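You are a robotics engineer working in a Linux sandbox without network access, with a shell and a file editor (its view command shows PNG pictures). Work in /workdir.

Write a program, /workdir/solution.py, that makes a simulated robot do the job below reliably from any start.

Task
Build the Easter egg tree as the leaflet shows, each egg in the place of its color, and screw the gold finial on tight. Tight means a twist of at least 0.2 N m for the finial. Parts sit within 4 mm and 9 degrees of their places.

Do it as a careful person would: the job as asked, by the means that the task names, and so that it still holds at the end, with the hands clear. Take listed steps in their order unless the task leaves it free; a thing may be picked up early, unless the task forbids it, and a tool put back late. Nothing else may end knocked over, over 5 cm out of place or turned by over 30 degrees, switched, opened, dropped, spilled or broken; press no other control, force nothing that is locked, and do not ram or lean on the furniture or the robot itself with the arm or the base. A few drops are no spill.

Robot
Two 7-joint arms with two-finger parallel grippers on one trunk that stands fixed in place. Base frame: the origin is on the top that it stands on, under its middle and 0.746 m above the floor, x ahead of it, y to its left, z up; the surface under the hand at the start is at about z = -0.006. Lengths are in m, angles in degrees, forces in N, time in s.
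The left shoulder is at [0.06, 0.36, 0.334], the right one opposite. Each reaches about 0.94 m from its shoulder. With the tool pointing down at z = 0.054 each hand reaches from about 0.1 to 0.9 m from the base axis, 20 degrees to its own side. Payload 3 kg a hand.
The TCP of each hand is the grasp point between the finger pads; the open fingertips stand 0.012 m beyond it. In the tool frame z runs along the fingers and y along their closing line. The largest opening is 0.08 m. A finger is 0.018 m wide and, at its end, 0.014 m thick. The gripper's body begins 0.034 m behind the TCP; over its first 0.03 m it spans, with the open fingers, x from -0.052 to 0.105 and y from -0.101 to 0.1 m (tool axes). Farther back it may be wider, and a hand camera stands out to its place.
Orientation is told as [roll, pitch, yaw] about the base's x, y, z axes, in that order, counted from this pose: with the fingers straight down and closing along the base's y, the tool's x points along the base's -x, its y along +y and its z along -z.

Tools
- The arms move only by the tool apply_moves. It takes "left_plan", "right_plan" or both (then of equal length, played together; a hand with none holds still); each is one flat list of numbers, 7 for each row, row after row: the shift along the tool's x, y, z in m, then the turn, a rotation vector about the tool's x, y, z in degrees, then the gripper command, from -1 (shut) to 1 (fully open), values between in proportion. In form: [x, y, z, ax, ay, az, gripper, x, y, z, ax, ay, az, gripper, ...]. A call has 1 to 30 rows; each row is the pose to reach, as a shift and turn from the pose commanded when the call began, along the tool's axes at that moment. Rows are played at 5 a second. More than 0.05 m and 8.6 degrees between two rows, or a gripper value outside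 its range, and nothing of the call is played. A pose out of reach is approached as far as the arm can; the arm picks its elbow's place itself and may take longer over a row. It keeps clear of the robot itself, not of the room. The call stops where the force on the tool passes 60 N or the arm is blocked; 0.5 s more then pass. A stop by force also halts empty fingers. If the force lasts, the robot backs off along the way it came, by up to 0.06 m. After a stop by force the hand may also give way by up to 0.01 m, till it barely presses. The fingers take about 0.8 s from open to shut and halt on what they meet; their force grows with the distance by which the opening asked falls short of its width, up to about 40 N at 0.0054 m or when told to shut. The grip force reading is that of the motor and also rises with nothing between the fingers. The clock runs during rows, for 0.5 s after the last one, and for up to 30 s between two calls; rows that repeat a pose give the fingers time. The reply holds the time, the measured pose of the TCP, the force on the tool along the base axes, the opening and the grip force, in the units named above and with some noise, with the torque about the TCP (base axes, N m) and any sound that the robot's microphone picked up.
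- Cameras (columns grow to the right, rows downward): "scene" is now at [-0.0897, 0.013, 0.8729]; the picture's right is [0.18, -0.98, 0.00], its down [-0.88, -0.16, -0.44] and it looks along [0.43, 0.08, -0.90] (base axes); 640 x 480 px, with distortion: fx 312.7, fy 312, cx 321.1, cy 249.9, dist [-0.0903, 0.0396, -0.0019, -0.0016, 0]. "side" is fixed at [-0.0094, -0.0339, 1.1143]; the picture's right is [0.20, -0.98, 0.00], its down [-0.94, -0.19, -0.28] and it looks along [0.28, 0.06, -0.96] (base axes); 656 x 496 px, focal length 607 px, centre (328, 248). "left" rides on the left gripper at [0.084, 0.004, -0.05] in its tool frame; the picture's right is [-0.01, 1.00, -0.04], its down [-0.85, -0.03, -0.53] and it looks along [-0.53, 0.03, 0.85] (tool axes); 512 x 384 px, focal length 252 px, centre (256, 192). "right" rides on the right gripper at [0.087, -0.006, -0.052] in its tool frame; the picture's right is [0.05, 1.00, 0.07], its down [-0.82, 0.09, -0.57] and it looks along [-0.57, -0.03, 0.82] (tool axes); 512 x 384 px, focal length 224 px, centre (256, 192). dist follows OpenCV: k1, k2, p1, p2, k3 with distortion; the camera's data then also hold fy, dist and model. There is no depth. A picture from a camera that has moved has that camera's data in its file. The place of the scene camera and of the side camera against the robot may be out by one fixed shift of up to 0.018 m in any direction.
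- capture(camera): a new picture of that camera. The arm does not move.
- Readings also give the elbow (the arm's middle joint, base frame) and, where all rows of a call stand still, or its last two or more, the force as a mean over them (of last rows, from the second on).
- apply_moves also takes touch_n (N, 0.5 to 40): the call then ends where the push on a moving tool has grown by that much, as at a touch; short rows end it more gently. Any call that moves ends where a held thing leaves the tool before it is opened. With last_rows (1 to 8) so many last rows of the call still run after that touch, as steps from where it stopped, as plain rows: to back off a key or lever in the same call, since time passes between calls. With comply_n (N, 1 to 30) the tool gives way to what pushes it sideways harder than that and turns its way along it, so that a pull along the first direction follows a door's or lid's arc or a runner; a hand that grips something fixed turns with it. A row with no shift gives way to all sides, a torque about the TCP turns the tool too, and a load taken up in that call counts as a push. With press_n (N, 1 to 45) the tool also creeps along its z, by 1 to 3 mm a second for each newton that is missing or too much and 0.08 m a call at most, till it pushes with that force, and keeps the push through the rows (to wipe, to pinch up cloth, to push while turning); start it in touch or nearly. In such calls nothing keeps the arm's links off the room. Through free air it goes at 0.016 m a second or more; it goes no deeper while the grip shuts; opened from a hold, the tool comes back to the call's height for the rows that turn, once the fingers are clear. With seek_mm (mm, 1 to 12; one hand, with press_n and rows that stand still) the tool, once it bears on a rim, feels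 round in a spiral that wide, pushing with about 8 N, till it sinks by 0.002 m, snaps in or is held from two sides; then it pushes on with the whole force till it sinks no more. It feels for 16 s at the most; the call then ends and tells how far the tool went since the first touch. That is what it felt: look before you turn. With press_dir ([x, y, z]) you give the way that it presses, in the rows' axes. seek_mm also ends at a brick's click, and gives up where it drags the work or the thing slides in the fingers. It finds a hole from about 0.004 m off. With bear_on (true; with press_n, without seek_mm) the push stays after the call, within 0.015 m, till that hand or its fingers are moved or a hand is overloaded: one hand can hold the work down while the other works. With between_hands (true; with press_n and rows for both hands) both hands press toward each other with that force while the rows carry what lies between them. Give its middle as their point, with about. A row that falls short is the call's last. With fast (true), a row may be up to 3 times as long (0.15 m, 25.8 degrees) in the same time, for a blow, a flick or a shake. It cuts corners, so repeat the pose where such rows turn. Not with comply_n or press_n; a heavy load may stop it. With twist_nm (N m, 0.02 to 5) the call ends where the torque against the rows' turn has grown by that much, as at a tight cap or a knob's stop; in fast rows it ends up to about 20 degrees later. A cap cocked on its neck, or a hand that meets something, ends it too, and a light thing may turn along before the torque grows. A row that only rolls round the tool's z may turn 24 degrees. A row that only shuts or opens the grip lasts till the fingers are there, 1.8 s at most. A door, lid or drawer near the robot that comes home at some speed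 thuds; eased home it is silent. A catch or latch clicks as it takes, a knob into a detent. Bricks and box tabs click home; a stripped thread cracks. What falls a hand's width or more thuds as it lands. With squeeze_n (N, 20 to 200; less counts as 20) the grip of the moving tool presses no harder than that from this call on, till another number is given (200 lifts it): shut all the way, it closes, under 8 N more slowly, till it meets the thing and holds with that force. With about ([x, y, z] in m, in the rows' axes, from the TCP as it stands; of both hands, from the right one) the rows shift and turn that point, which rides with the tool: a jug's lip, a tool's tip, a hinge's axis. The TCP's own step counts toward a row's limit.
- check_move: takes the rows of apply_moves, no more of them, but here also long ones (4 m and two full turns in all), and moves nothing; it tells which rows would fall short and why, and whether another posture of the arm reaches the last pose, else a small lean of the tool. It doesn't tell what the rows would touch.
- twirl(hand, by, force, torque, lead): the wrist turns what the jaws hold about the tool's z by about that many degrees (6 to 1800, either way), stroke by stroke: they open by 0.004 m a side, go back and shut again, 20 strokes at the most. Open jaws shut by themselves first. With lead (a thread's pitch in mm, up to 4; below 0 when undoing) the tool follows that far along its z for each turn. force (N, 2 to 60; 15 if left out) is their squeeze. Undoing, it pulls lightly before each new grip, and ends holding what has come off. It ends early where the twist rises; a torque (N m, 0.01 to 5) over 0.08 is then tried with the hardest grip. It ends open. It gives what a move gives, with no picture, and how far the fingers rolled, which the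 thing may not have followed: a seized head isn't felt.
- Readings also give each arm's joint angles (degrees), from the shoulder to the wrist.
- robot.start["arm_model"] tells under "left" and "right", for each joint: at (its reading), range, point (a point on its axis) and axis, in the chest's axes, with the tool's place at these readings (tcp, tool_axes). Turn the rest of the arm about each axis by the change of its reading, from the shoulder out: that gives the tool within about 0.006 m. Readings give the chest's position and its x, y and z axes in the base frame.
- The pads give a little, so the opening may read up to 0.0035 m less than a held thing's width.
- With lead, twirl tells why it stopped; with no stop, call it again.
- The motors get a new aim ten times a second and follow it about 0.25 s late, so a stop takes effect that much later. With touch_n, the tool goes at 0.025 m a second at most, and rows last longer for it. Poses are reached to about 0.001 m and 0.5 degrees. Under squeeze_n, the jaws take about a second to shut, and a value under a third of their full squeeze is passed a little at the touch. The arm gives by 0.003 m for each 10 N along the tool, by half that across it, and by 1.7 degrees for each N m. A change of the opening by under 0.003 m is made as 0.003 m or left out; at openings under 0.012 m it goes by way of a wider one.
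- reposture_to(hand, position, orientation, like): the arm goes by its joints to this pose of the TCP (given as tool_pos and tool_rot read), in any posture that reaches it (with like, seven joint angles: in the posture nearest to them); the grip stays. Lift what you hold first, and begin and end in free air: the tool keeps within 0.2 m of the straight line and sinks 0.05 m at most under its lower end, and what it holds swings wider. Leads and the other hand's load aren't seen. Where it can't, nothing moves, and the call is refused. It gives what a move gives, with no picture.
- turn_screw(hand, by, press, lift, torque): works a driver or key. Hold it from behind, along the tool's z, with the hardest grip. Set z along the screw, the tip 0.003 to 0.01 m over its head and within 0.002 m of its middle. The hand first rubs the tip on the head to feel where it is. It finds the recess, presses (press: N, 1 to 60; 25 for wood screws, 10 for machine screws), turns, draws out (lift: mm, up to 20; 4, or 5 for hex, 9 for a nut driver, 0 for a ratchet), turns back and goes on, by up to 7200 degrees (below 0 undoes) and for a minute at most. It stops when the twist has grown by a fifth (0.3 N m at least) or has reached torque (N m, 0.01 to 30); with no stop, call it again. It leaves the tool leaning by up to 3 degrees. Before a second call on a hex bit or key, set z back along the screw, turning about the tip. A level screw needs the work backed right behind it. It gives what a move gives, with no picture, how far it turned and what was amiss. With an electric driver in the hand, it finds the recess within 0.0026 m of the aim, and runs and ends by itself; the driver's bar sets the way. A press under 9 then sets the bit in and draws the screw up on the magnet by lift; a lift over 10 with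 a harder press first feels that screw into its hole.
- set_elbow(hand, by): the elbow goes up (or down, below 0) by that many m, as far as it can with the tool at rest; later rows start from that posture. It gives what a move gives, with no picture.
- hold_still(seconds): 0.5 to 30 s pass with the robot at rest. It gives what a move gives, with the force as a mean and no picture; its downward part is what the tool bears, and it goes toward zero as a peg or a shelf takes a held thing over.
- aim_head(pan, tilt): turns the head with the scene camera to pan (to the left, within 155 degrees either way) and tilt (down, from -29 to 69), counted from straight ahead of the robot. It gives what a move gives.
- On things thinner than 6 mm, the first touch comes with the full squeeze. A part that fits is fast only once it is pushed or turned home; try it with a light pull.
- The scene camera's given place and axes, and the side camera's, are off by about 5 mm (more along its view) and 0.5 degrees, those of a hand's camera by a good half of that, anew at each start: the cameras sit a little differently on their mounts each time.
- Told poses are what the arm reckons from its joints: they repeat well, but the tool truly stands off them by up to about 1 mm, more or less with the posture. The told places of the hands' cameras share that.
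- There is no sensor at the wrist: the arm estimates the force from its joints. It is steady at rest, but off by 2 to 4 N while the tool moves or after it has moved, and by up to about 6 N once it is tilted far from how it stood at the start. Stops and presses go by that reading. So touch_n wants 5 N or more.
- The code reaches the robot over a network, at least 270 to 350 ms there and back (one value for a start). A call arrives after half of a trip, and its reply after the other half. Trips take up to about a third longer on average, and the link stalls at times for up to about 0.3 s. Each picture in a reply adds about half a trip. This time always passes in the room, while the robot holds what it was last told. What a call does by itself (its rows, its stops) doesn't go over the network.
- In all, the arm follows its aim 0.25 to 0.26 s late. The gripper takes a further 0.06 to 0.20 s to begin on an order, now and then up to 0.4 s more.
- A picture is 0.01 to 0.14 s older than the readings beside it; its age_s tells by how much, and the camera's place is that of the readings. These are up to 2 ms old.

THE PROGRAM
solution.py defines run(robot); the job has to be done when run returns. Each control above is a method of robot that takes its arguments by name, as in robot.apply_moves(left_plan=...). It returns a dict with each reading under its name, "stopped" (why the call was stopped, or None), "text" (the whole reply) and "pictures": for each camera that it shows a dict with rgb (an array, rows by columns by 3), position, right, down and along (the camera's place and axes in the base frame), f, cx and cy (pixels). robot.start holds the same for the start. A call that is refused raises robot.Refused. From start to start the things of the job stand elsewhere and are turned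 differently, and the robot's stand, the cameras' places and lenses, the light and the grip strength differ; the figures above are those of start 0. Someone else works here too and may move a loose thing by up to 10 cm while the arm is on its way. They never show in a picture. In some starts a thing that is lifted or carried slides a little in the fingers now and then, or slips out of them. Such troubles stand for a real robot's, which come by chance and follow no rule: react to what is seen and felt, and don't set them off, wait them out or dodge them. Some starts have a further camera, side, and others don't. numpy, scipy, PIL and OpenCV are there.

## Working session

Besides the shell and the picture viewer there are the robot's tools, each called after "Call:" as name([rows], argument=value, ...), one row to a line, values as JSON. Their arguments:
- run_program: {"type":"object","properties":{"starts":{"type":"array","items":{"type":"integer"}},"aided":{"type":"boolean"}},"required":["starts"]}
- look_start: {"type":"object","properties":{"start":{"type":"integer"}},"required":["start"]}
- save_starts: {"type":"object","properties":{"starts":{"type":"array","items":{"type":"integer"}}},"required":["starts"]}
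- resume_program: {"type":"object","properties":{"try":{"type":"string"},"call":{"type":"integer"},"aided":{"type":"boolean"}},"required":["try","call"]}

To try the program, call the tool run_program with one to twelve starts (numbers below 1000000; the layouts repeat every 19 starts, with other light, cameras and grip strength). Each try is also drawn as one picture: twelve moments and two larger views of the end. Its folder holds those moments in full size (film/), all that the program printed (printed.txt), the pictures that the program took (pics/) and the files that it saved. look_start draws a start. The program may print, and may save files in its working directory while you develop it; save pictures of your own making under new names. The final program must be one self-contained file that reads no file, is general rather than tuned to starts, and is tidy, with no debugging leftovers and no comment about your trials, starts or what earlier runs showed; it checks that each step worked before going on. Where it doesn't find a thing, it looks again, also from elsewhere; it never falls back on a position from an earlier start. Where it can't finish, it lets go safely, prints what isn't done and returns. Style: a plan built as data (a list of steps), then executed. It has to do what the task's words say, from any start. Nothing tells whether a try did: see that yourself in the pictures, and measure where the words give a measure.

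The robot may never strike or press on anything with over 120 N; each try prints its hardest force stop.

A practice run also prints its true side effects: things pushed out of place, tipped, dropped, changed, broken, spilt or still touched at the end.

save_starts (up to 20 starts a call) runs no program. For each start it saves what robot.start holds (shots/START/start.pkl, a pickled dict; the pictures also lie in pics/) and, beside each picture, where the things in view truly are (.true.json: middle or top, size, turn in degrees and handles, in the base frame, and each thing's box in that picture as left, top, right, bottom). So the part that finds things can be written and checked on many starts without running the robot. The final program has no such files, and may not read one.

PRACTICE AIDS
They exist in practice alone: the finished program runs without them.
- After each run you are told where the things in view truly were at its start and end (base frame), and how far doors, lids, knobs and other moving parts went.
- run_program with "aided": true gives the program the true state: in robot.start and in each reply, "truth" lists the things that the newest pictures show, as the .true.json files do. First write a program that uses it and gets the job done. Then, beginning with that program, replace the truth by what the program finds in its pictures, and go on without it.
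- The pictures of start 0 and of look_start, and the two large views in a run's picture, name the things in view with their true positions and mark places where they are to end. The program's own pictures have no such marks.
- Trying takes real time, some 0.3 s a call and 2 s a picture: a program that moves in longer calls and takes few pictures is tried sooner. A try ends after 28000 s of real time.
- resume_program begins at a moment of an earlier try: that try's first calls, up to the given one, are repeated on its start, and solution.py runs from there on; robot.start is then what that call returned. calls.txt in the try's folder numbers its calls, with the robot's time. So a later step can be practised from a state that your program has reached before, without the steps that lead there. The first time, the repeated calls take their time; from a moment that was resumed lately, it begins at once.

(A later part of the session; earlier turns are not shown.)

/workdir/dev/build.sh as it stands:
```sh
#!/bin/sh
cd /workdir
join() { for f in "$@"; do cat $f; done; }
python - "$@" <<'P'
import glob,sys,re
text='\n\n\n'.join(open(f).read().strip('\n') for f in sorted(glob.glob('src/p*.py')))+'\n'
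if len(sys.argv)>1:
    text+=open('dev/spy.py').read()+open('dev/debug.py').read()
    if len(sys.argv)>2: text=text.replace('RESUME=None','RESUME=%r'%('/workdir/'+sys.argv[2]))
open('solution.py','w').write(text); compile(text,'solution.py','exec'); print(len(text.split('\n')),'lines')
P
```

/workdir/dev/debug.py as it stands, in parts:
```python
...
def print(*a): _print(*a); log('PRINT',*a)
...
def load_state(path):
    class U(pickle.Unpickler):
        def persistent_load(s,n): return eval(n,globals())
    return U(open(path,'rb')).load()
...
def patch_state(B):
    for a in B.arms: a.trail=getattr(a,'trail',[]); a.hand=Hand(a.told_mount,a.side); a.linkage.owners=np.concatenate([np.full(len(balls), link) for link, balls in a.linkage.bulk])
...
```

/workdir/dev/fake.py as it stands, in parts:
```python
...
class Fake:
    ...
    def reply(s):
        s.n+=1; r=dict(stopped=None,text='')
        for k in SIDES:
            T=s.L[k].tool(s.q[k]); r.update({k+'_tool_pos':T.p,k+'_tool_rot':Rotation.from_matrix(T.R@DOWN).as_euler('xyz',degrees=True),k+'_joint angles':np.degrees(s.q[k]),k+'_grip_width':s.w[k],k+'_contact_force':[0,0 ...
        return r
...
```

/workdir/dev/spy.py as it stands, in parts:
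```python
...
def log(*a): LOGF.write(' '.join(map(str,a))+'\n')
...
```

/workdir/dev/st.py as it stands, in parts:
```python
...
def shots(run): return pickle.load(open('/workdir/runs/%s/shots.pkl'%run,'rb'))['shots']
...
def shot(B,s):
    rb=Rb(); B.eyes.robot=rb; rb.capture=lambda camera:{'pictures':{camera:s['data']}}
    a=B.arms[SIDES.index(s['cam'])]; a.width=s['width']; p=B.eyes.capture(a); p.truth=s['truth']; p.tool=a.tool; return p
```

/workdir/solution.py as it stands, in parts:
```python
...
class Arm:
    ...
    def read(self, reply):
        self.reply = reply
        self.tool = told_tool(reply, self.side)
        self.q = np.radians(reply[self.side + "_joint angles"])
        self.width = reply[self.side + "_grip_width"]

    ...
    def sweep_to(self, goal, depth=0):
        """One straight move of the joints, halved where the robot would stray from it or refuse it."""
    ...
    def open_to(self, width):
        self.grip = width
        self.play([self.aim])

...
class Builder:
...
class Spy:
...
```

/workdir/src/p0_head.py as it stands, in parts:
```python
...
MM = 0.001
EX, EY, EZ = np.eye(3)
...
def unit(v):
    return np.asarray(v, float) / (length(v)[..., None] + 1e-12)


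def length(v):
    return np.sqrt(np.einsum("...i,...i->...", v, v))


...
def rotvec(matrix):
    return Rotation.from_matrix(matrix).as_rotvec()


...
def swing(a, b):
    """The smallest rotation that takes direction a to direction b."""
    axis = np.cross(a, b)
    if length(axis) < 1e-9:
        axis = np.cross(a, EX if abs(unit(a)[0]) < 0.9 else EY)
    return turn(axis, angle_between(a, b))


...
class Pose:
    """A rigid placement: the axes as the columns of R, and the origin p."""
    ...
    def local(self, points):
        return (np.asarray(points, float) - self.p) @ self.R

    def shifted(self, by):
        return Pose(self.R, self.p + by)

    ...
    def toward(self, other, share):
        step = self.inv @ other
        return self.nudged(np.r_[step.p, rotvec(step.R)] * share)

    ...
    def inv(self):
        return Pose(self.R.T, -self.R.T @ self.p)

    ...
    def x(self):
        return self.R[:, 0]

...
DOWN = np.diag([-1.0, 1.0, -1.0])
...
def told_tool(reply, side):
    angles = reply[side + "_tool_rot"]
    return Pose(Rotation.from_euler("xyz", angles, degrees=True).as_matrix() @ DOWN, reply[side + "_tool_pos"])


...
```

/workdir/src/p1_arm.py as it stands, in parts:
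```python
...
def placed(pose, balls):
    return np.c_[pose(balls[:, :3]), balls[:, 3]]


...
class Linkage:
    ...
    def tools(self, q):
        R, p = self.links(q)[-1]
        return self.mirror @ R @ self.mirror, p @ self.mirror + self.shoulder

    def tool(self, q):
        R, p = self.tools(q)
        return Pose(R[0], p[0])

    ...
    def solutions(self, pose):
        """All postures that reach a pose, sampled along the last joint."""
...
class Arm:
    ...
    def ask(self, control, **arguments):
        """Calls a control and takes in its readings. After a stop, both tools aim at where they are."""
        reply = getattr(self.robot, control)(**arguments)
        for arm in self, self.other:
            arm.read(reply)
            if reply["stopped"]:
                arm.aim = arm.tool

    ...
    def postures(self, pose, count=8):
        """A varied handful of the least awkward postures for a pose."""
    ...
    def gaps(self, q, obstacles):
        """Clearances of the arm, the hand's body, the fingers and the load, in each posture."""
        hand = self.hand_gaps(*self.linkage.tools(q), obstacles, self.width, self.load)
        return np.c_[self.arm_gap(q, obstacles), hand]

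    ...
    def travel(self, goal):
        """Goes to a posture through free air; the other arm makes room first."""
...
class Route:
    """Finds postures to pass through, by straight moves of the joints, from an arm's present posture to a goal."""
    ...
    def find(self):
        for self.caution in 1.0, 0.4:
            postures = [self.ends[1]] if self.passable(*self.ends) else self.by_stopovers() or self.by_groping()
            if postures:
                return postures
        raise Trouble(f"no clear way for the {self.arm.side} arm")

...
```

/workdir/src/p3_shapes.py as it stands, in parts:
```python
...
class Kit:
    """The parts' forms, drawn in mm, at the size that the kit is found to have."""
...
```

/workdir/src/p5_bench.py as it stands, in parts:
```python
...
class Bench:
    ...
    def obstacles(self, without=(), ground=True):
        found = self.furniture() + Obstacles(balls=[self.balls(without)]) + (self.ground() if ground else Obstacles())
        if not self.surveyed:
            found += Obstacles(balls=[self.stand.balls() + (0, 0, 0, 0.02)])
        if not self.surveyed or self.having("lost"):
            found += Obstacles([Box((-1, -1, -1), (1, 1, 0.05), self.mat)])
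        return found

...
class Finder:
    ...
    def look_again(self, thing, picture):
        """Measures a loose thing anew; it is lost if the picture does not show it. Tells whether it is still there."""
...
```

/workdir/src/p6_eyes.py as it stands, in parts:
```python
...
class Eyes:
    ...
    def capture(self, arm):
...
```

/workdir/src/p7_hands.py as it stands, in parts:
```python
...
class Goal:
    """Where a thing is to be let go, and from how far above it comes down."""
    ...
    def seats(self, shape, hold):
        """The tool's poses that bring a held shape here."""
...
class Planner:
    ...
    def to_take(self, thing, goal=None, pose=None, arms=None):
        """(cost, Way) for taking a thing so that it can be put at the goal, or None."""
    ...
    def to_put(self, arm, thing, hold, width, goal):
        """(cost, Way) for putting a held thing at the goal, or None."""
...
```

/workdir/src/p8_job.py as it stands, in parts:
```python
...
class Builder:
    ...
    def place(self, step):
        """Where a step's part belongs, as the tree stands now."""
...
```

```bash
cd /workdir && cat > /tmp/c.py <<'P'
from dev.st import *
B=load_state('026_start0/state_454.pkl')
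a=B.arms[0]; step=[s for s in B.plan if not s.done][0]; print(step.text)
egg=[t for t in B.bench.things if t.name=='pink egg'][0]
goal = Goal(B.place(step), Kit.PEG * B.bench.kit.mm + 4 * MM, on_tree=True)
c,way=B.planner.to_take(egg,goal); print(way.path[-1].p)
hold=way.path[-1].inv@egg.pose; egg.state='held'; a.load=placed(hold,egg.shape.balls); a.width=0.0303
a.q=np.radians([33,39,38,126,7,2,-58]); B.arms[1].q=B.arms[1].rest
c,w=B.planner.to_put(a,egg,hold,way.width,goal); print(np.degrees(w.posture),w.path[0].p)
obs=B.bench.obstacles(); R=Route(a,w.posture,obs); qs=R.find(); print(np.degrees(qs).round(),R.caution,R.at_ends)
for s in np.linspace(0,1,16):
    q=qs[-2]+(qs[-1]-qs[-2])*s; print(round(s,2),np.degrees(q).round(),a.linkage.tool(q).p,a.gaps(q[None],obs)[0])
P
PYTHONPATH=. python /tmp/c.py
```

```text
Traceback (most recent call last):
  File "/tmp/c.py", line 1, in <module>
    from dev.st import *
  File "/workdir/dev/st.py", line 3, in <module>
    for f in sorted(glob.glob('/workdir/src/p*.py')): exec(compile(open(f).read(),f,'exec'))
                                                      ~~~~^^^^^^^^^^^^^^^^^^^^^^^^^^^^^^^^^^
  File "/workdir/src/p0_head.py", line 7, in <module>
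    import cv2
ModuleNotFoundError: No module named 'cv2'
```

```bash
cd /workdir && echo $PYTHONPATH; python /tmp/c.py
```

```text
set the pink egg on the longest branch
[ 0.222 -0.258  0.022]
[ -4.383  22.505  -2.909 137.606  49.327  82.48   15.25 ] [0.401 0.259 0.108]
[[ 40. -25.   0. 143.   0.  62. -58.]
 [ -4.  23.  -3. 138.  49.  82.  15.]] 1.0 [[0.089 0.059 0.06  0.058]
 [0.093 0.057 0.044 0.044]]
0.0 [ 40. -25.   0. 143.   0.  62. -58.] [0.372 0.099 0.341] [0.126 0.129 0.083 0.309]
0.07 [ 37. -22.  -0. 143.   3.  63. -53.] [0.378 0.111 0.319] [0.11  0.105 0.063 0.292]
0.13 [ 34. -19.  -0. 142.   7.  65. -48.] [0.383 0.124 0.299] [0.104 0.087 0.05  0.05 ]
0.2 [ 31. -15.  -1. 142.  10.  66. -43.] [0.387 0.136 0.28 ] [0.107 0.073 0.047 0.043]
0.27 [ 28. -12.  -1. 142.  13.  67. -38.] [0.39  0.149 0.261] [0.117 0.059 0.046 0.043]
0.33 [ 25.  -9.  -1. 141.  16.  69. -34.] [0.392 0.16  0.243] [0.11  0.051 0.046 0.223]
0.4 [ 22.  -6.  -1. 141.  20.  70. -29.] [0.393 0.172 0.227] [0.109 0.044 0.048 0.206]
0.47 [ 19.  -3.  -1. 140.  23.  72. -24.] [0.394 0.183 0.211] [0.112 0.032 0.052 0.19 ]
0.53 [ 16.   0.  -2. 140.  26.  73. -19.] [0.394 0.193 0.196] [0.12  0.025 0.046 0.043]
0.6 [ 13.   4.  -2. 140.  30.  74. -14.] [0.395 0.203 0.182] [0.132 0.035 0.037 0.04 ]
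0.67 [ 10.   7.  -2. 139.  33.  76.  -9.] [0.395 0.213 0.168] [0.115 0.049 0.03  0.037]
0.73 [  7.  10.  -2. 139.  36.  77.  -4.] [0.396 0.222 0.155] [0.108 0.063 0.028 0.04 ]
0.8 [  4.  13.  -2. 139.  39.  78.   1.] [0.397 0.231 0.143] [0.108 0.071 0.033 0.122]
0.87 [  2.  16.  -3. 138.  43.  80.   5.] [0.398 0.24  0.131] [0.109 0.077 0.04  0.052]
0.93 [ -1.  19.  -3. 138.  46.  81.  10.] [0.399 0.249 0.119] [0.11  0.067 0.048 0.047]
1.0 [ -4.  23.  -3. 138.  49.  82.  15.] [0.401 0.259 0.108] [0.095 0.059 0.046 0.046]
```

```bash
cd /workdir && cat >> /tmp/c.py <<'P'
eul=lambda T:Rotation.from_matrix(T.R@DOWN).as_euler('xyz',degrees=True).round(1)
print()
for s in np.linspace(0,1,11):
    q=qs[-2]+(qs[-1]-qs[-2])*s; T=a.linkage.tool(q); print(round(s,2),T.p,eul(T))
q0=np.radians([40,-25,0,143,0,62,-57]); q1=np.radians([25,-1,2,136,3,76,2])
for s in (1,1.5,1.8,2,2.2):
    T=a.linkage.tool(q0+(q1-q0)*s); print(s,T.p,eul(T))
P
python /tmp/c.py | tail -17; grep -n -B3 -A3 "^468" runs/026_start0/log.txt | cut -c1-600; grep -c REFUSED runs/026_start0/log.txt
```

```text
0.0 [0.372 0.099 0.341] [  0.   0. -98.]
0.1 [0.381 0.117 0.309] [ -7.6   0.7 -83.6]
0.2 [0.387 0.136 0.28 ] [-14.8   3.7 -69.4]
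0.3 [0.391 0.155 0.252] [-21.    8.8 -55.7]
0.4 [0.393 0.172 0.227] [-26.   15.5 -42.5]
0.5 [0.394 0.188 0.203] [-29.5  23.6 -29.8]
0.6 [0.395 0.203 0.182] [-31.4  32.7 -17.1]
0.7 [0.396 0.217 0.162] [-31.1  42.4  -3.8]
0.8 [0.397 0.231 0.143] [-27.8  52.2  11.3]
0.9 [0.398 0.245 0.125] [-19.2  61.6  30.8]
1.0 [0.401 0.259 0.108] [-0. 69. 60.]
1 [0.391 0.181 0.215] [ -1.2  31.1 -23.8]
1.5 [0.379 0.223 0.163] [25.7 40.4 22.9]
1.8 [0.367 0.246 0.135] [46.1 36.3 51.2]
2 [0.357 0.26  0.119] [57.7 29.6 66.6]
2.2 [0.346 0.272 0.103] [67.  20.7 78.5]
227-465 922.4 apply l [0.2228, -0.2578, 0.0195] [-0.2, -30.0, -111.8] F [-2.6, -2.6, -0.7] 0.01 w 0.0303  
228-466 925.2 apply l [0.2334, -0.2313, 0.082] [-0.2, -30.0, -111.8] F [-2.0, -1.3, -0.9] 0.0 w 0.0303  
229-467 928.6 repos l [0.372, 0.0993, 0.3404] [0.1, -0.1, -96.7] F [-3.1, 0.0, 0.8] -0.15 w 0.0303 [40, -25, 0, 143, 0, 62, -57] 
230:468 931.2 repos l [0.393, 0.1798, 0.2148] [-1.1, 30.6, -23.6] F [-4.8, 0.7, 1.1] -0.35 w 0.0303 [25, -1, 2, 136, 3, 76, 2] ['stopped (left hand): the force on the tool passed its limit at 117 N (the readings are from after the stop); the commanded pose is now the measured on']
231-PRINT To set the pink egg on the longest branch: the left arm did not arrive: stopped (left hand): the force on the tool passed its limit at 117 N (the readings are from after the stop); the commanded pose is now the measured one.
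232-469 933.8 repos l [0.4466, 0.1463, 0.3014] [-4.4, 24.8, -19.7] F [-2.4, -0.1, 0.4] 0.03 w 0.0303 [24, -2, 2, 123, 7, 83, 5] 
233-470 935.6 repos l [0.2481, 0.0746, 0.3187] [16.2, 55.4, -43.9] F [-3.6, 0.4, -1.8] -0.51 w 0.0303 [40, 3, 19, 120, -4, 114, 8] 
0
```

```bash
cd /workdir && cat >> /tmp/c.py <<'P'
print('slerp')
A,Z=a.linkage.tool(q0),a.linkage.tool(qs[-1])
for s in (0.3,0.4,0.5,0.6): T=A.toward(Z,s); print(s,T.p,eul(T))
print('options')
for seat in goal.seats(egg.shape,hold):
    look=seat.shifted(goal.rise*EZ-0.05*seat.z+0.022*seat.y)
    P=a.postures(look)
    if len(P):
        d=(P-q0); u=unit(q1-q0); ang=np.degrees(np.arccos(unit(d)@u)); k=ang.argmin(); print(eul(seat),np.degrees(P[k]).round(),ang[k].round())
P
python /tmp/c.py | sed -n '/slerp/,$p'; awk '/ repos /{print $1,$2-p,$0} /^[0-9]+ [0-9.]+ /{p=$2}' runs/026_start0/log.txt | sed 's/, /,/g' | awk '{print $1,$2,$7,$8,$14}' | sed -n 25,50p
```

```text
slerp
0.3 [0.381 0.147 0.271] [-23.6  13.9 -59.6]
0.4 [0.384 0.163 0.248] [-29.2  21.4 -48.1]
0.5 [0.387 0.179 0.224] [-33.4  29.9 -36.7]
0.6 [0.389 0.195 0.201] [-35.7  38.9 -24.8]
options
[-0. 69. -0.] [ -5.  42.  19. 104.   4. 103.  16.] 26.0
[-0. 69. 15.] [-12.  38.  19. 111.  13.  97.  20.] 24.0
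[-0. 69. 30.] [  4.  32.  -3. 119.  30.  95.  14.] 24.0
[-0. 69. 45.] [ -1.  27.  -3. 128.  39.  89.  15.] 25.0
[-0. 69. 60.] [ -4.  23.  -3. 138.  49.  82.  15.] 29.0
[-0. 69. 75.] [ -6.  17.  -4. 147.  61.  77.  14.] 36.0
[-0. 69. 90.] [-109.   78.   60.  162.  -33.   33.   84.] 40.0
[ -0.  69. 105.] [-124.   91.   44.  166.  -73.   30.  111.] 40.0
[ -0.  69. 120.] [-85.  66.  33. 172. -68. -28. 117.] 44.0
[ -0.  69. 135.] [-96.  55.  69. 170. 137.  29. -48.] 73.0
[ -0.  69. 150.] [ -10.  -87.  142.  172. -152.   36.  105.] 65.0
[ -0.  69. 165.] [ -20.  -78.  125.  166. -156.   21.   89.] 66.0
[ -0.  69. 180.] [  13.    6.   39.  172. -126.   70.   -5.] 68.0
[  -0.   69. -165.] [   9.   12.   47.  165. -107.   76.   -9.] 65.0
[  -0.   69. -150.] [  7.  20.  51. 156. -93.  84. -12.] 61.0
[  -0.   69. -135.] [ 17.  24.  41. 146. -79.  87. -12.] 57.0
[  -0.   69. -120.] [ 34.  24.  22. 137. -64.  85. -15.] 52.0
[  -0.   69. -105.] [ 30.  30.  23. 128. -55.  92. -14.] 48.0
[ -0.  69. -90.] [ 28.  34.  21. 119. -46.  98. -12.] 45.0
[ -0.  69. -75.] [ 24.  38.  21. 110. -38. 103.  -9.] 42.0
[ -0.  69. -60.] [ 20.  42.  19. 104. -29. 107.  -6.] 39.0
[ -0.  69. -45.] [ 14.  44.  19. 100. -21. 109.  -0.] 36.0
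[ -0.  69. -30.] [  7.  45.  21.  98. -14. 110.   6.] 33.0
[ -0.  69. -15.] [  1.  44.  20. 100.  -5. 107.  12.] 30.0
444 2.8 [0.4188,-0.1454,0.1487] [-3.7,11.9,27.6] [31,3,1,144,-4,45,7]
445 2.4 [0.4341,-0.0568,0.1373] [-0.1,29.9,-59.9] [29,10,4,139,48,41,52]
456 2.3 [0.4376,-0.3205,0.3346] [-0.1,0.0,5.8] [6,-30,0,148,0,62,0]
457 3.1 [0.4021,-0.1012,0.2525] [-1.4,-17.3,-87.1] [24,6,28,129,16,34,-48]
458 1.9 [0.2329,-0.2323,0.0842] [-0.1,-30.0,-111.9] [33,39,38,126,7,2,-58]
467 3.4 [0.372,0.0993,0.3404] [0.1,-0.1,-96.7] [40,-25,0,143,0,62,-57]
468 2.6 [0.393,0.1798,0.2148] [-1.1,30.6,-23.6] [25,-1,2,136,3,76,2]
469 2.6 [0.4466,0.1463,0.3014] [-4.4,24.8,-19.7] [24,-2,2,123,7,83,5]
470 1.8 [0.2481,0.0746,0.3187] [16.2,55.4,-43.9] [40,3,19,120,-4,114,8]
471 1.6 [0.1823,-0.0207,0.1574] [-6.1,52.2,-64.2] [49,24,20,118,3,91,8]
472 1.8 [0.199,-0.0911,0.0777] [-9.7,61.6,-71.4] [56,50,16,90,-1,103,8]
473 1.5 [0.2698,-0.1389,0.0667] [0.4,53.2,-44.8] [54,54,10,79,7,99,17]
482 1.5 [0.2051,-0.144,0.1092] [0.4,53.2,-44.9] [56,45,13,88,10,96,21]
483 1.9 [0.1825,-0.0206,0.1575] [-6.3,51.8,-64.3] [49,23,19,118,4,91,8]
484 2.3 [0.2689,-0.1003,0.0835] [0.2,30.3,30.2] [46,22,14,132,46,36,49]
491 2.2 [0.3371,-0.0169,0.2903] [0.3,28.4,37.1] [36,-8,8,135,33,62,63]
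492 1.6 [0.3957,0.1607,0.2897] [0.6,28.2,52.4] [20,-19,0,146,29,66,57]
493 1.5 [0.3892,0.2391,0.1345] [-0.1,30.1,60.2] [16,-4,-6,157,41,46,37]
504 3.5 [0.5762,-0.013,0.3849] [0.4,-34.3,-48.1] [27,0,8,123,16,24,-25]
505 1.9 [0.3845,-0.1274,0.097] [6.6,3.2,-113.1] [52,26,5,122,-17,29,-42]
506 1.6 [0.39,-0.2033,0.1153] [17.1,5.7,-146.3] [51,31,8,115,-30,19,-63]
507 1.9 [0.4322,-0.1957,0.0508] [0.8,20.1,167.7] [54,41,1,107,-40,22,-101]
508 1.5 [0.4222,-0.2843,0.0835] [-0.1,29.9,149.8] [63,46,-4,96,-45,17,-109]
517 1.7 [0.3518,-0.2846,0.1338] [-0.2,30.1,149.8] [68,35,-2,105,-48,22,-102]
518 2.5 [0.3846,-0.1277,0.0977] [6.7,3.3,-113.0] [53,26,4,122,-17,29,-42]
519 2.8 [0.5763,-0.0126,0.3835] [0.2,-34.4,-48.1] [32,0,4,123,17,24,-26]
```

```bash
cd /workdir && cat >> /tmp/c.py <<'P'
print('scan')
S=a.linkage.tool(q1)
for seat in goal.seats(egg.shape,hold):
  for away in (-seat.z,EZ):
    look=seat.shifted(goal.rise*EZ+0.05*away+0.022*seat.y)
    P=a.linkage.solutions(look); best=(9e9,)
    for g in P:
        R,p=a.linkage.tools(np.linspace(q0,g,60)); e=length(p-S.p)*1000+np.degrees(np.arccos(np.clip((np.einsum('nij,ij->n',R,S.R)-1)/2,-1,1)))*2
        if e.min()<best[0]: best=(e.min().round(1),e.argmin()/59,np.degrees(g).round())
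    if best[0]<45: print(eul(seat),away.round(1),best)
P
python /tmp/c.py | sed -n '/scan/,$p'
```

```text
scan
[-0. 69. 30.] [0. 0. 1.] (np.float64(36.5), np.float64(0.559322033898305), array([-147.,  -27.,  150.,  127.,   39.,  100.,    8.]))
[-0. 69. 45.] [0. 0. 1.] (np.float64(41.4), np.float64(0.4915254237288136), array([-155.,  -21.,  156.,  135.,   47.,   93.,   13.]))
```

```bash
cd /workdir && cat > dev/exp8.py <<'P'

def run(robot):
    robot=SPY[0]=Spy(robot); B=Builder(robot); a,b=B.arms
    q0=np.radians([40,-25,0,143,0,62,-57]); goal=np.radians([-4.383,22.505,-2.909,137.606,49.327,82.48,15.25])
    if abs(a.q-q0).max()>0.1:
        a.open_to(0.03); b.sweep_to(b.rest); a.sweep_to(a.rest); a.sweep_to(q0); return
    a.sweep_to(goal); print(a.reply['text'])
P
dev/build.sh debug && cat dev/exp8.py >> solution.py
```

```text
2367 lines
```

Call:
run_program(starts=[0], aided=true)

```text
start 0: the program ran to its end; ended at 8 s after 4 calls; force stops 0; side effects: none; picture: runs/027_start0/film.png
truly, at the start (base frame, m): longest branch middle [0.361, 0.333, 0.024], turned 86.0 degrees; spacer bead middle [0.472, -0.049, 0.016], turned -168.0 degrees; pink peg egg middle [0.499, 0.13, 0.024], turned 79.0 degrees; blue peg egg middle [0.437, -0.224, 0.024], turned -119.0 degrees; long branch middle [0.488, 0.333, 0.024], turned 80.0 degrees; spacer bead middle [0.218, 0.259, 0.016], turned -115.0 degrees; yellow peg egg middle [0.269, 0.018, 0.024], turned 102.0 degrees; green peg egg middle [0.446, -0.298, 0.024], turned 145.0 degrees; short branch middle [0.275, 0.324, 0.024], turned 80.0 degrees; spacer bead middle [0.17, 0.17, 0.008], turned 75.0 degrees; blue peg egg middle [0.36, -0.131, 0.024], turned -44.0 degrees;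 pink peg egg middle [0.572, -0.314, 0.009], turned 101.0 degrees; shortest branch middle [0.421, 0.334, 0.024], turned 102.0 degrees; spacer bead middle [0.144, -0.044, 0.008], turned 6.0 degrees; green peg egg middle [0.522, -0.203, 0.024], turned -56.0 degrees; yellow peg egg middle [0.348, -0.3, 0.024], turned -141.0 degrees
truly, at the end (base frame, m): longest branch middle [0.361, 0.333, 0.024], turned 86.0 degrees; spacer bead middle [0.472, -0.049, 0.016], turned -168.0 degrees; pink peg egg middle [0.499, 0.13, 0.024], turned 79.0 degrees; blue peg egg middle [0.437, -0.224, 0.024], turned -119.0 degrees; long branch middle [0.488, 0.333, 0.024], turned 80.0 degrees; spacer bead middle [0.218, 0.259, 0.016], turned -115.0 degrees; yellow peg egg middle [0.269, 0.018, 0.024], turned 102.0 degrees; green peg egg middle [0.446, -0.298, 0.024], turned 145.0 degrees; short branch middle [0.275, 0.324, 0.024], turned 80.0 degrees; spacer bead middle [0.17, 0.17, 0.008], turned 75.0 degrees; blue peg egg middle [0.36, -0.131, 0.024], turned -44.0 degrees; pink peg egg middle [0.572, -0.314, 0.009], turned 101.0 degrees; shortest branch middle [0.421, 0.334, 0.024], turned 102.0 degrees; spacer bead middle [0.144, -0.044, 0.008], turned 6.0 degrees; green peg egg middle [0.522, -0.203, 0.024], turned -56.0 degrees; yellow peg egg middle [0.348, -0.3, 0.024], turned -141.0 degrees
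```

Call:
resume_program(try="027_start0", call=4, aided=true)

```text
start 0: the program crashed; ended at 8 s after 0 calls; force stops 0; side effects: none; picture: runs/028_start0/film.png
truly, at the start (base frame, m): longest branch middle [0.361, 0.333, 0.024], turned 86.0 degrees; spacer bead middle [0.472, -0.049, 0.016], turned -168.0 degrees; pink peg egg middle [0.499, 0.13, 0.024], turned 79.0 degrees; blue peg egg middle [0.437, -0.224, 0.024], turned -119.0 degrees; long branch middle [0.488, 0.333, 0.024], turned 80.0 degrees; spacer bead middle [0.218, 0.259, 0.016], turned -115.0 degrees; yellow peg egg middle [0.269, 0.018, 0.024], turned 102.0 degrees; green peg egg middle [0.446, -0.298, 0.024], turned 145.0 degrees; short branch middle [0.275, 0.324, 0.024], turned 80.0 degrees; spacer bead middle [0.17, 0.17, 0.008], turned 75.0 degrees; blue peg egg middle [0.36, -0.131, 0.024], turned -44.0 degrees; pink peg egg middle [0.572, -0.314, 0.009], turned 101.0 degrees; shortest branch middle [0.421, 0.334, 0.024], turned 102.0 degrees; spacer bead middle [0.144, -0.044, 0.008], turned 6.0 degrees; green peg egg middle [0.522, -0.203, 0.024], turned -56.0 degrees; yellow peg egg middle [0.348, -0.3, 0.024], turned -141.0 degrees
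truly, at the end (base frame, m): longest branch middle [0.361, 0.333, 0.024], turned 86.0 degrees; spacer bead middle [0.472, -0.049, 0.016], turned -168.0 degrees; pink peg egg middle [0.499, 0.13, 0.024], turned 79.0 degrees; blue peg egg middle [0.437, -0.224, 0.024], turned -119.0 degrees; long branch middle [0.488, 0.333, 0.024], turned 80.0 degrees; spacer bead middle [0.218, 0.259, 0.016], turned -115.0 degrees; yellow peg egg middle [0.269, 0.018, 0.024], turned 102.0 degrees; green peg egg middle [0.446, -0.298, 0.024], turned 145.0 degrees; short branch middle [0.275, 0.324, 0.024], turned 80.0 degrees; spacer bead middle [0.17, 0.17, 0.008], turned 75.0 degrees; blue peg egg middle [0.36, -0.131, 0.024], turned -44.0 degrees; pink peg egg middle [0.572, -0.314, 0.009], turned 101.0 degrees; shortest branch middle [0.421, 0.334, 0.024], turned 102.0 degrees; spacer bead middle [0.144, -0.044, 0.008], turned 6.0 degrees; green peg egg middle [0.522, -0.203, 0.024], turned -56.0 degrees; yellow peg egg middle [0.348, -0.3, 0.024], turned -141.0 degrees
Traceback (most recent call last):
  File "solution.py", line 2369, in run
    robot=SPY[0]=Spy(robot); B=Builder(robot); a,b=B.arms
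                               ~~~~~~~^^^^^^^
  File "solution.py", line 2024, in __init__
    self.arms = [Arm(robot, side) for side in SIDES]
                 ~~~^^^^^^^^^^^^^
  File "solution.py", line 386, in __init__
    self.told_mount = told_tool(robot.start, side).inv @ told_camera(robot.start["pictures"][side])
                                                                     ~~~~~~~~~~~~~~~~~~~~~~~^^^^^^
KeyError: 'left'
```

```bash
cd /workdir && cat > dev/exp8.py <<'P'

def run(robot):
    robot=SPY[0]=Spy(robot); B=load_state('/workdir/runs/026_start0/state_454.pkl'); a,b=B.arms
    for o in B.arms: o.robot=robot; o.read(robot.start)
    goal=np.radians([-4.383,22.505,-2.909,137.606,49.327,82.48,15.25])
    a.sweep_to(goal); print(a.reply['text'])
P
dev/build.sh debug && cat dev/exp8.py >> solution.py
```

```text
2367 lines
```

Call:
resume_program(try="027_start0", call=4, aided=true)

```text
start 0: the program ran to its end; ended at 11 s after 1 calls; force stops 0; side effects: none; picture: runs/029_start0/film.png
truly, at the start (base frame, m): longest branch middle [0.361, 0.333, 0.024], turned 86.0 degrees; spacer bead middle [0.472, -0.049, 0.016], turned -168.0 degrees; pink peg egg middle [0.499, 0.13, 0.024], turned 79.0 degrees; blue peg egg middle [0.437, -0.224, 0.024], turned -119.0 degrees; long branch middle [0.488, 0.333, 0.024], turned 80.0 degrees; spacer bead middle [0.218, 0.259, 0.016], turned -115.0 degrees; yellow peg egg middle [0.269, 0.018, 0.024], turned 102.0 degrees; green peg egg middle [0.446, -0.298, 0.024], turned 145.0 degrees; short branch middle [0.275, 0.324, 0.024], turned 80.0 degrees; spacer bead middle [0.17, 0.17, 0.008], turned 75.0 degrees; blue peg egg middle [0.36, -0.131, 0.024], turned -44.0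 degrees; pink peg egg middle [0.572, -0.314, 0.009], turned 101.0 degrees; shortest branch middle [0.421, 0.334, 0.024], turned 102.0 degrees; spacer bead middle [0.144, -0.044, 0.008], turned 6.0 degrees; green peg egg middle [0.522, -0.203, 0.024], turned -56.0 degrees; yellow peg egg middle [0.348, -0.3, 0.024], turned -141.0 degrees
truly, at the end (base frame, m): longest branch middle [0.361, 0.333, 0.024], turned 86.0 degrees; spacer bead middle [0.472, -0.049, 0.016], turned -168.0 degrees; pink peg egg middle [0.499, 0.13, 0.024], turned 79.0 degrees; blue peg egg middle [0.437, -0.224, 0.024], turned -119.0 degrees; long branch middle [0.488, 0.333, 0.024], turned 80.0 degrees; spacer bead middle [0.218, 0.259, 0.016], turned -115.0 degrees; yellow peg egg middle [0.269, 0.018, 0.024], turned 102.0 degrees; green peg egg middle [0.446, -0.298, 0.024], turned 145.0 degrees; short branch middle [0.275, 0.324, 0.024], turned 80.0 degrees; spacer bead middle [0.17, 0.17, 0.008], turned 75.0 degrees; blue peg egg middle [0.36, -0.131, 0.024], turned -44.0 degrees; pink peg egg middle [0.572, -0.314, 0.009], turned 101.0 degrees; shortest branch middle [0.421, 0.334, 0.024], turned 102.0 degrees; spacer bead middle [0.144, -0.044, 0.008], turned 6.0 degrees; green peg egg middle [0.522, -0.203, 0.024], turned -56.0 degrees; yellow peg egg middle [0.348, -0.3, 0.024], turned -141.0 degrees
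t: 10.6
left_tool_pos: [0.4008, 0.2591, 0.1079]
left_tool_rot: [0.1, 69.1, 60.3]
left_contact_force: [-0.5, -2.4, 0.5]
left_wrist_torque: [-0.14, -0.28, -0.01]
left_grip_width: 0.03
left_grasp_force: 0.1
left_joint angles: [-4.5, 22.6, -2.8, 137.6, 49.4, 82.5, 15.3]
left_elbow: [0.256, 0.38, 0.5941]
right_tool_pos: [0.4372, -0.3198, 0.3343]
right_tool_rot: [-0.1, 0.1, 5.8]
right_contact_force: [0.7, -0.3, 0.2]
right_wrist_torque: [0.25, 0.06, 0.03]
right_grip_width: 0.0799
right_grasp_force: 0.0
right_joint angles: [5.9, -29.9, 0.2, 147.9, 0.0, 62.1, 0.2]
right_elbow: [-0.0258, -0.368, 0.649]
chest position: [0.0002, 0.0002, 0.3338]
chest axes: [[1.0, 0.0001, 0.0], [-0.0001, 1.0, 0.0], [0.0, 0.0, 1.0]]
head pan, tilt: [10.4, 63.9]
```

View /workdir/runs/029_start0/film.png

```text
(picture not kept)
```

```bash
cd /workdir && ls runs/029_start0/film; cat start0/pics/000_scene.json; python -c "
from PIL import Image; import glob; print(Image.open(sorted(glob.glob('runs/029_start0/film/*'))[0]).size)"
```

```text
00_0s.png
01_0s.png
02_5s.png
03_5s.png
04_5s.png
05_5s.png
06_11s.png
07_11s.png
08_11s.png
09_11s.png
10_11s.png
11_11s.png
{"position": [-0.0897, 0.013, 0.8729], "right": [0.1801, -0.9836, 0.0], "down": [-0.8832, -0.1617, -0.4402], "along": [0.433, 0.0793, -0.8979], "f": 312.7, "cx": 321.1, "cy": 249.9, "fy": 312.0, "dist": [-0.0903, 0.0396, -0.0019, -0.0016, 0], "model": "radial", "age_s": 0.025}(640, 400)
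```

```bash
cd /workdir && cat runs/027_start0/log.txt | cut -c1-170; cat > dev/dur.py <<'P'
from dev.st import *
import re
B=load_state('026_start0/state_454.pkl'); L={'l':B.arms[0].linkage,'r':B.arms[1].linkage}
rows=[]
for f in sorted(glob.glob('runs/0[23]*/log.txt')):
    prev=None
    for line in open(f):
        m=re.match(r'(\d+) ([\d.]+) repos (\w) .* w [\d.]+ (\[[-\d, ]+\])',line)
        if m:
            cur=(int(m[1]),float(m[2]),m[3],np.radians(eval(m[4])))
            if prev and prev[2]==cur[2] and 'stopped' not in line:
                R,p=L[cur[2]].tools(np.linspace(prev[3],cur[3],30)); rot=sum(length(rotvec(a.T@b)) for a,b in zip(R,R[1:]))
                rows.append((int(f[5:8]),cur[0],cur[1]-prev[1],np.degrees(abs(cur[3]-prev[3]).max()),length(np.diff(p,axis=0)).sum(),np.degrees(rot),length(p[0]-p[-1]),np.argmax(abs(cur[3]-prev[3]))))
            prev=cur
        else: prev=None
r=np.array(rows); print(len(r))
f=lambda x:x[0]+np.maximum.reduce([r[:,3]/x[1],r[:,4]/x[2],r[:,5]/x[3]])-r[:,2]
s=least_squares(f,[0.8,40,0.25,80],loss='soft_l1',f_scale=0.1); print(s.x); e=-f(s.x)
print(np.percentile(e,[0,5,25,50,75,95,100]))
for k in np.argsort(-e)[:12]: print(r[k],e[k].round(2))
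R,p=L['l'].tools(np.radians(np.linspace([40,-25,0,143,0,62,-57],[-4.383,22.505,-2.909,137.606,49.327,82.48,15.25],30))); print(length(np.diff(p,axis=0)).sum(),np.degrees(sum(length(rotvec(a.T@b)) for a,b in zip(R,R[1:]))))
P
python dev/dur.py
```

```text
1 1.3 apply l [0.6006, 0.3522, 0.2935] [0.0, 0.0, 0.1] F [-0.7, -0.4, 0.7] -0.05 w 0.03  
2 3.5 repos r [0.4372, -0.32, 0.3342] [-0.1, 0.1, 5.8] F [1.1, -0.3, 0.4] 0.0 w 0.0799 [6, -30, 0, 148, 0, 62, 0] 
3 5.4 repos l [0.4357, 0.4135, 0.3346] [0.0, 0.0, 8.2] F [-2.9, -0.4, 0.1] -0.09 w 0.03 [-7, -30, -1, 148, -1, 62, 1] 
4 7.8 repos l [0.3719, 0.0983, 0.3406] [0.1, 0.1, -97.2] F [-2.1, 0.0, 1.0] -0.11 w 0.03 [40, -25, 0, 143, 0, 62, -57] 
101
[  1.156  44.028   0.363 113.488]
[-0.288 -0.12  -0.078 -0.006  0.067  0.653  0.844]
[ 21.    248.      3.     44.      0.291  82.854   0.277   6.   ] 0.84
[ 21.    141.      2.5    24.      0.164  36.516   0.163   3.   ] 0.8
[ 26.    592.      3.8    82.      0.378 165.9     0.351   6.   ] 0.78
[ 25.    342.      2.4    21.      0.202  47.187   0.198   4.   ] 0.69
[ 26.    338.      2.4    21.      0.204  47.933   0.2     4.   ] 0.68
[ 21.    239.      2.4    26.      0.189  47.903   0.187   6.   ] 0.65
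[21.    19.     2.6   35.     0.097 41.933  0.096  6.   ] 0.65
[ 26.    519.      2.8    34.      0.368  72.348   0.363   4.   ] 0.63
[ 21.    231.      2.4    28.      0.18   48.736   0.179   6.   ] 0.61
[23.     3.     2.6   36.     0.307 64.458  0.3    0.   ] 0.6
[ 21.    256.      1.9    16.      0.178  31.673   0.177   4.   ] 0.25
[ 21.    292.      2.7    58.      0.338  58.948   0.242   1.   ] 0.23
0.28500805436028076 162.1720331666553
```

```bash
cd /workdir && cat > /tmp/d.py <<'P'
from dev.st import *
B=load_state('026_start0/state_454.pkl'); S=shots('026_start0')
a=B.arms[0]; step=[s for s in B.plan if not s.done][0]
eul=lambda T:Rotation.from_matrix(T.R@DOWN).as_euler('xyz',degrees=True).round(1)
egg=[t for t in B.bench.things if t.name=='pink egg'][0]
goal = Goal(B.place(step), Kit.PEG * B.bench.kit.mm + 4 * MM, on_tree=True)
c,way=B.planner.to_take(egg,goal)
for k in 20,21: B.finder.look_again(egg,shot(B,S[k]))
tool=told_tool({'left_tool_pos':[0.2228,-0.2578,0.0195],'left_tool_rot':[-0.2,-30.0,-111.8]},'left')
hold=tool.inv@egg.pose; print(hold.z,hold.p); sq=Pose(swing(hold.z,hold.z*(1,0,1)))@hold; hold=Pose(sq.R,sq.p*(1,0,1))
egg.state='held'; a.load=placed(hold,egg.shape.balls); a.width=0.0303
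a.q=np.radians([33,39,38,126,7,2,-58]); B.arms[1].q=B.arms[1].rest
print(np.degrees(a.trail).round())
c,w=B.planner.to_put(a,egg,hold,way.width,goal); print(np.degrees(w.posture),w.path[0].p,eul(w.path[0]))
R=Route(a,w.posture,a.surroundings()); qs=R.find(); print(np.degrees(qs).round(),R.caution)
print(a.surroundings.__self__ is B.bench)
P
python /tmp/d.py
```

```text
[ 0.935  0.004 -0.354] [-0.001 -0.     0.002]
[[  18.   -9.   29.  139.   -5.   52. -161.]
 [  -8.  -30.    0.  148.    0.   62.    0.]
 [  26.   -6.   23.  140.   -5.   46.   66.]
 [  38.   16.   28.  142.  -18.   25.   96.]
 [  37.  -19.    3.  146.    1.   53.   99.]
 [  26.  -14.   -4.  139.   19.   61. -115.]
 [   8.  -49.   37.  165.   40.   46.  -24.]
 [  43.  -23.   13.  149.  -16.   50.   87.]
 [  -8.  -30.    0.  148.    0.   62.    0.]]
[ -4.596  22.591  -2.757 137.529  49.304  82.683  15.25 ] [0.401 0.259 0.108] [-0.  69.3 60. ]
[[ 40. -25.   0. 143.   0.  62. -58.]
 [ -5.  23.  -3. 138.  49.  83.  15.]] 1.0
True
```

```bash
cd /workdir && cat > solution.py <<'P'
def run(robot):
    print(robot.start['text'])
    for c in 'scene','side','left','right': r=robot.capture(camera=c)
    print([(u['name'],u['centre'],u.get('tilt')) for u in r['truth'] if 'branch' in u['name']])
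P
(OMP_NUM_THREADS=1 timeout 2400 sh -c 'python -m dev.fake 31' > /tmp/b.txt 2>&1 &)
```

```text
(no output)
```

Call:
resume_program(try="026_start0", call=468, aided=true)

```text
start 0: the program ran to its end; ended at 933 s after 4 calls; force stops 1, the hardest at 117 N; side effects: et egg0 is still touched; et finial is still touched; picture: runs/030_start0/film.png
truly, at the start (base frame, m): longest branch middle [0.361, 0.333, 0.024], turned 86.0 degrees; spacer bead middle [0.472, -0.049, 0.016], turned -168.0 degrees; pink peg egg middle [0.499, 0.13, 0.024], turned 79.0 degrees; blue peg egg middle [0.437, -0.224, 0.024], turned -119.0 degrees; long branch middle [0.488, 0.333, 0.024], turned 80.0 degrees; spacer bead middle [0.218, 0.259, 0.016], turned -115.0 degrees; yellow peg egg middle [0.269, 0.018, 0.024], turned 102.0 degrees; green peg egg middle [0.446, -0.298, 0.024], turned 145.0 degrees; short branch middle [0.275, 0.324, 0.024], turned 80.0 degrees; spacer bead middle [0.17, 0.17, 0.008], turned 75.0 degrees; blue peg egg middle [0.36, -0.131, 0.024], turned -44.0 degrees; pink peg egg middle [0.572, -0.314, 0.009], turned 101.0 degrees; shortest branch middle [0.421, 0.334, 0.024], turned 102.0 degrees; spacer bead middle [0.144, -0.044, 0.008], turned 6.0 degrees; green peg egg middle [0.522, -0.203, 0.024], turned -56.0 degrees; yellow peg egg middle [0.348, -0.3, 0.024], turned -141.0 degrees
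truly, at the end (base frame, m): longest branch middle [0.399, 0.08, 0.06], turned 92.0 degrees; spacer bead middle [0.4, 0.08, 0.074], turned 62.0 degrees; pink peg egg middle [0.389, 0.181, 0.217], turned -94.0 degrees; blue peg egg middle [0.403, -0.046, 0.082], turned 62.0 degrees; long branch middle [0.4, 0.08, 0.098], turned 1.0 degrees; spacer bead middle [0.4, 0.08, 0.112], turned 144.0 degrees; yellow peg egg middle [0.269, 0.018, 0.024], turned 102.0 degrees; green peg egg middle [0.446, -0.298, 0.024], turned 145.0 degrees; short branch middle [0.4, 0.08, 0.136], turned 91.0 degrees; spacer bead middle [0.399, 0.08, 0.15], turned 16.0 degrees; blue peg egg middle [0.36, -0.131, 0.024], turned -44.0 degrees; pink peg egg middle [0.572, -0.314, 0.009], turned 101.0 degrees; shortest branch middle [0.4, 0.08, 0.174], turned -179.0 degrees; spacer bead middle [0.399, 0.081, 0.188], turned 172.0 degrees; green peg egg middle [0.522, -0.203, 0.024], turned -56.0 degrees; yellow peg egg middle [0.348, -0.3, 0.024], turned -141.0 degrees
t: 931.2
left_tool_pos: [0.393, 0.1798, 0.215]
left_tool_rot: [-1.1, 30.6, -23.6]
left_contact_force: [-4.8, 0.7, 1.1]
left_wrist_torque: [-0.08, -0.38, -0.35]
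left_grip_width: 0.0303
left_grasp_force: 27.3
left_joint angles: [24.7, -0.8, 2.4, 135.8, 3.0, 75.5, 2.2]
left_elbow: [0.1291, 0.324, 0.6509]
right_tool_pos: [0.4372, -0.3199, 0.3346]
right_tool_rot: [0.0, -0.1, 5.9]
right_contact_force: [-0.2, 0.4, -0.7]
right_wrist_torque: [-0.11, -0.01, 0.07]
right_grip_width: 0.0451
right_grasp_force: 0.1
right_joint angles: [6.1, -30.1, 0.0, 148.1, 0.0, 61.9, 0.1]
right_elbow: [-0.0261, -0.3689, 0.649]
chest position: [0.0002, 0.0002, 0.3338]
chest axes: [[1.0, 0.0, 0.0], [0.0, 1.0, 0.0], [0.0, 0.0, 1.0]]
head pan, tilt: [10.4, 63.9]
stops so far: 1, the hardest at 117 N
stopped (left hand): the force on the tool passed its limit at 117 N (the readings are from after the stop); the commanded pose is now the measured one
[('longest branch', [0.399, 0.08, 0.06], 0), ('long branch', [0.4, 0.08, 0.098], 0), ('short branch', [0.4, 0.08, 0.136], 0), ('shortest branch', [0.4, 0.08, 0.174], 0)]
```

```bash
cd /workdir && cat > /tmp/e.py <<'P'
from dev.st import *
B=load_state('026_start0/state_454.pkl'); L=B.arms[0].linkage
q0=np.radians([40,-25,0,143,0,62,-57.5]); g=np.radians([-4.596,22.591,-2.757,137.529,49.304,82.683,15.25]); q1=np.radians([24.7,-0.8,2.4,135.8,3.0,75.5,2.2])
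A=L.tool(q0); T=L.tool(q1); print(T.p,np.degrees(rotvec(A.R.T@T.R)))
for s in (0.4,0.45,0.5,0.6,0.7,0.8,1):
    P=L.tool(q0+(g-q0)*s); print(s,P.p,np.degrees(rotvec(A.R.T@P.R)),'dev base',np.degrees(rotvec(T.R@P.R.T)),'tool',np.degrees(rotvec(P.R.T@T.R)), 'finial in tool',P.local([0.4,0.08,0.24]))
print(T.local([0.4,0.08,0.24]))
P
python /tmp/e.py; tail -25 /tmp/b.txt | cut -c1-200
```

```text
[0.393 0.179 0.215] [ 20.633  25.499 -72.278]
0.4 [0.393 0.172 0.227] [ 31.329   1.846 -57.476] dev base [27.124 -0.182  8.479] tool [-17.137  10.322 -20.185] finial in tool [-0.061 -0.071 -0.   ]
0.45 [0.394 0.18  0.215] [ 35.479   2.545 -64.523] dev base [26.343 -2.728  0.64 ] tool [-21.389   7.807 -13.541] finial in tool [-0.052 -0.09  -0.004]
0.5 [0.394 0.188 0.203] [ 39.723   3.35  -71.492] dev base [25.451 -5.385 -7.139] tool [-25.562   5.144  -6.917] finial in tool [-0.039 -0.108 -0.005]
0.6 [0.395 0.203 0.182] [ 48.56    5.29  -85.125] dev base [ 23.374 -11.075 -22.481] tool [-33.695  -0.644   6.213] finial in tool [-0.003 -0.136 -0.   ]
0.7 [0.395 0.218 0.162] [ 57.971   7.693 -98.218] dev base [ 20.964 -17.327 -37.468] tool [-41.58   -7.087  19.091] finial in tool [ 0.043 -0.152  0.014]
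0.8 [0.397 0.231 0.143] [  68.106   10.601 -110.579] dev base [ 18.286 -24.223 -52.012] tool [-49.25  -14.233  31.594] finial in tool [ 0.093 -0.15   0.036]
1 [0.401 0.259 0.108] [  91.237   18.148 -132.052] dev base [ 12.383 -40.301 -79.342] tool [-64.054 -30.874  54.922] finial in tool [ 0.178 -0.089  0.099]
[-0.027 -0.089 -0.043]
thread on the short branch 23
   to_take short branch 2 4.0 0.5
thread a bead on the short branch 23
   to_take bead 2 None 0.4
   to_take bead 2 4.1 0.4
thread on the shortest branch 25
   to_take shortest branch 2 3.5 0.3
thread a bead on the shortest branch 25
   to_take bead 2 None 0.4
   to_take bead 1 1.3 0.2
   to_take bead 1 1.3 0.2
   to_take bead 3 1.5 0.6
   to_take bead 2 5.5 4.2
  aside bead [ 0.269 -0.117  0.019] False
   to_take bead 2 1.3 0.2
screw the finial on tight 32
   to_take finial 2 None 0.3
   to_take finial 1 0.5 0.1
   to_take finial 1 0.5 0.1
   to_take finial 3 0.7 0.3
   to_take finial 2 13.1 2.6
  aside finial [ 0.237 -0.128  0.023] False
   to_take finial 2 1.1 0.3
   to_take finial 2 1.0 0.5
31 94s calls 180 short 0 {'aside': 4, 'worst': [('f', 13.1)], 'grope': [(4, 0), (3, 4), (None, 9), (None, 9), (None, 9), (None, 9), (None, 9), (None, 9)]} ['To screw the finial on tight: no clear way 
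```

```bash
cd /workdir && cat > dev/exp8.py <<'P'

def run(robot):
    robot=SPY[0]=Spy(robot); B=load_state('/workdir/runs/021_start0/state_58.pkl'); patch_state(B); l,r=B.arms
    for o in B.arms: o.robot=robot; o.read(robot.start); o.aim=o.tool; o.parked=False
    def go(a,q):
        pose=a.linkage.tool(q); t=a.reply['t']
        a.ask('reposture_to',hand=a.side,position=pose.p.tolist(),orientation=Rotation.from_matrix(pose.R@DOWN).as_euler('xyz',degrees=True).tolist(),like=np.degrees(q).tolist())
        return '%.1f/%.0f'%(a.reply['t']-t,np.degrees(abs(a.q-q).max()))
    for a,A,Z,offs in ((l,[40,-25,0,143,0,62,-57],[-4.4,22.5,-2.9,137.6,49.3,82.5,15.2],(-30,)),(l,[28,-6,2,133,-4,54,-24],[-8,-30,0,148,0,62,0],(0,-30)),
                   (r,[31,5,34,136,-4,47,-81],[26,-13,20,142,-2,56,-55],(0,-30)),(r,[24,-27,12,167,-21,62,5],[6,-30,0,148,0,62,0],(0,10))):
        for off in offs:
            p,q=np.radians(np.add([A,Z],[off,0,0,0,0,0,0])); a.travel(p); go(a,p)
            print(A,off,[go(a,x) for x in (q,p,q,p)],'halves',[go(a,x) for x in ((p+q)/2,q,(p+q)/2,p)],'small',[go(a,p+(q-p)*s) for s in (0,0.1,0.35)])
P
dev/build.sh debug && cat dev/exp8.py >> solution.py
```

```text
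2367 lines
```

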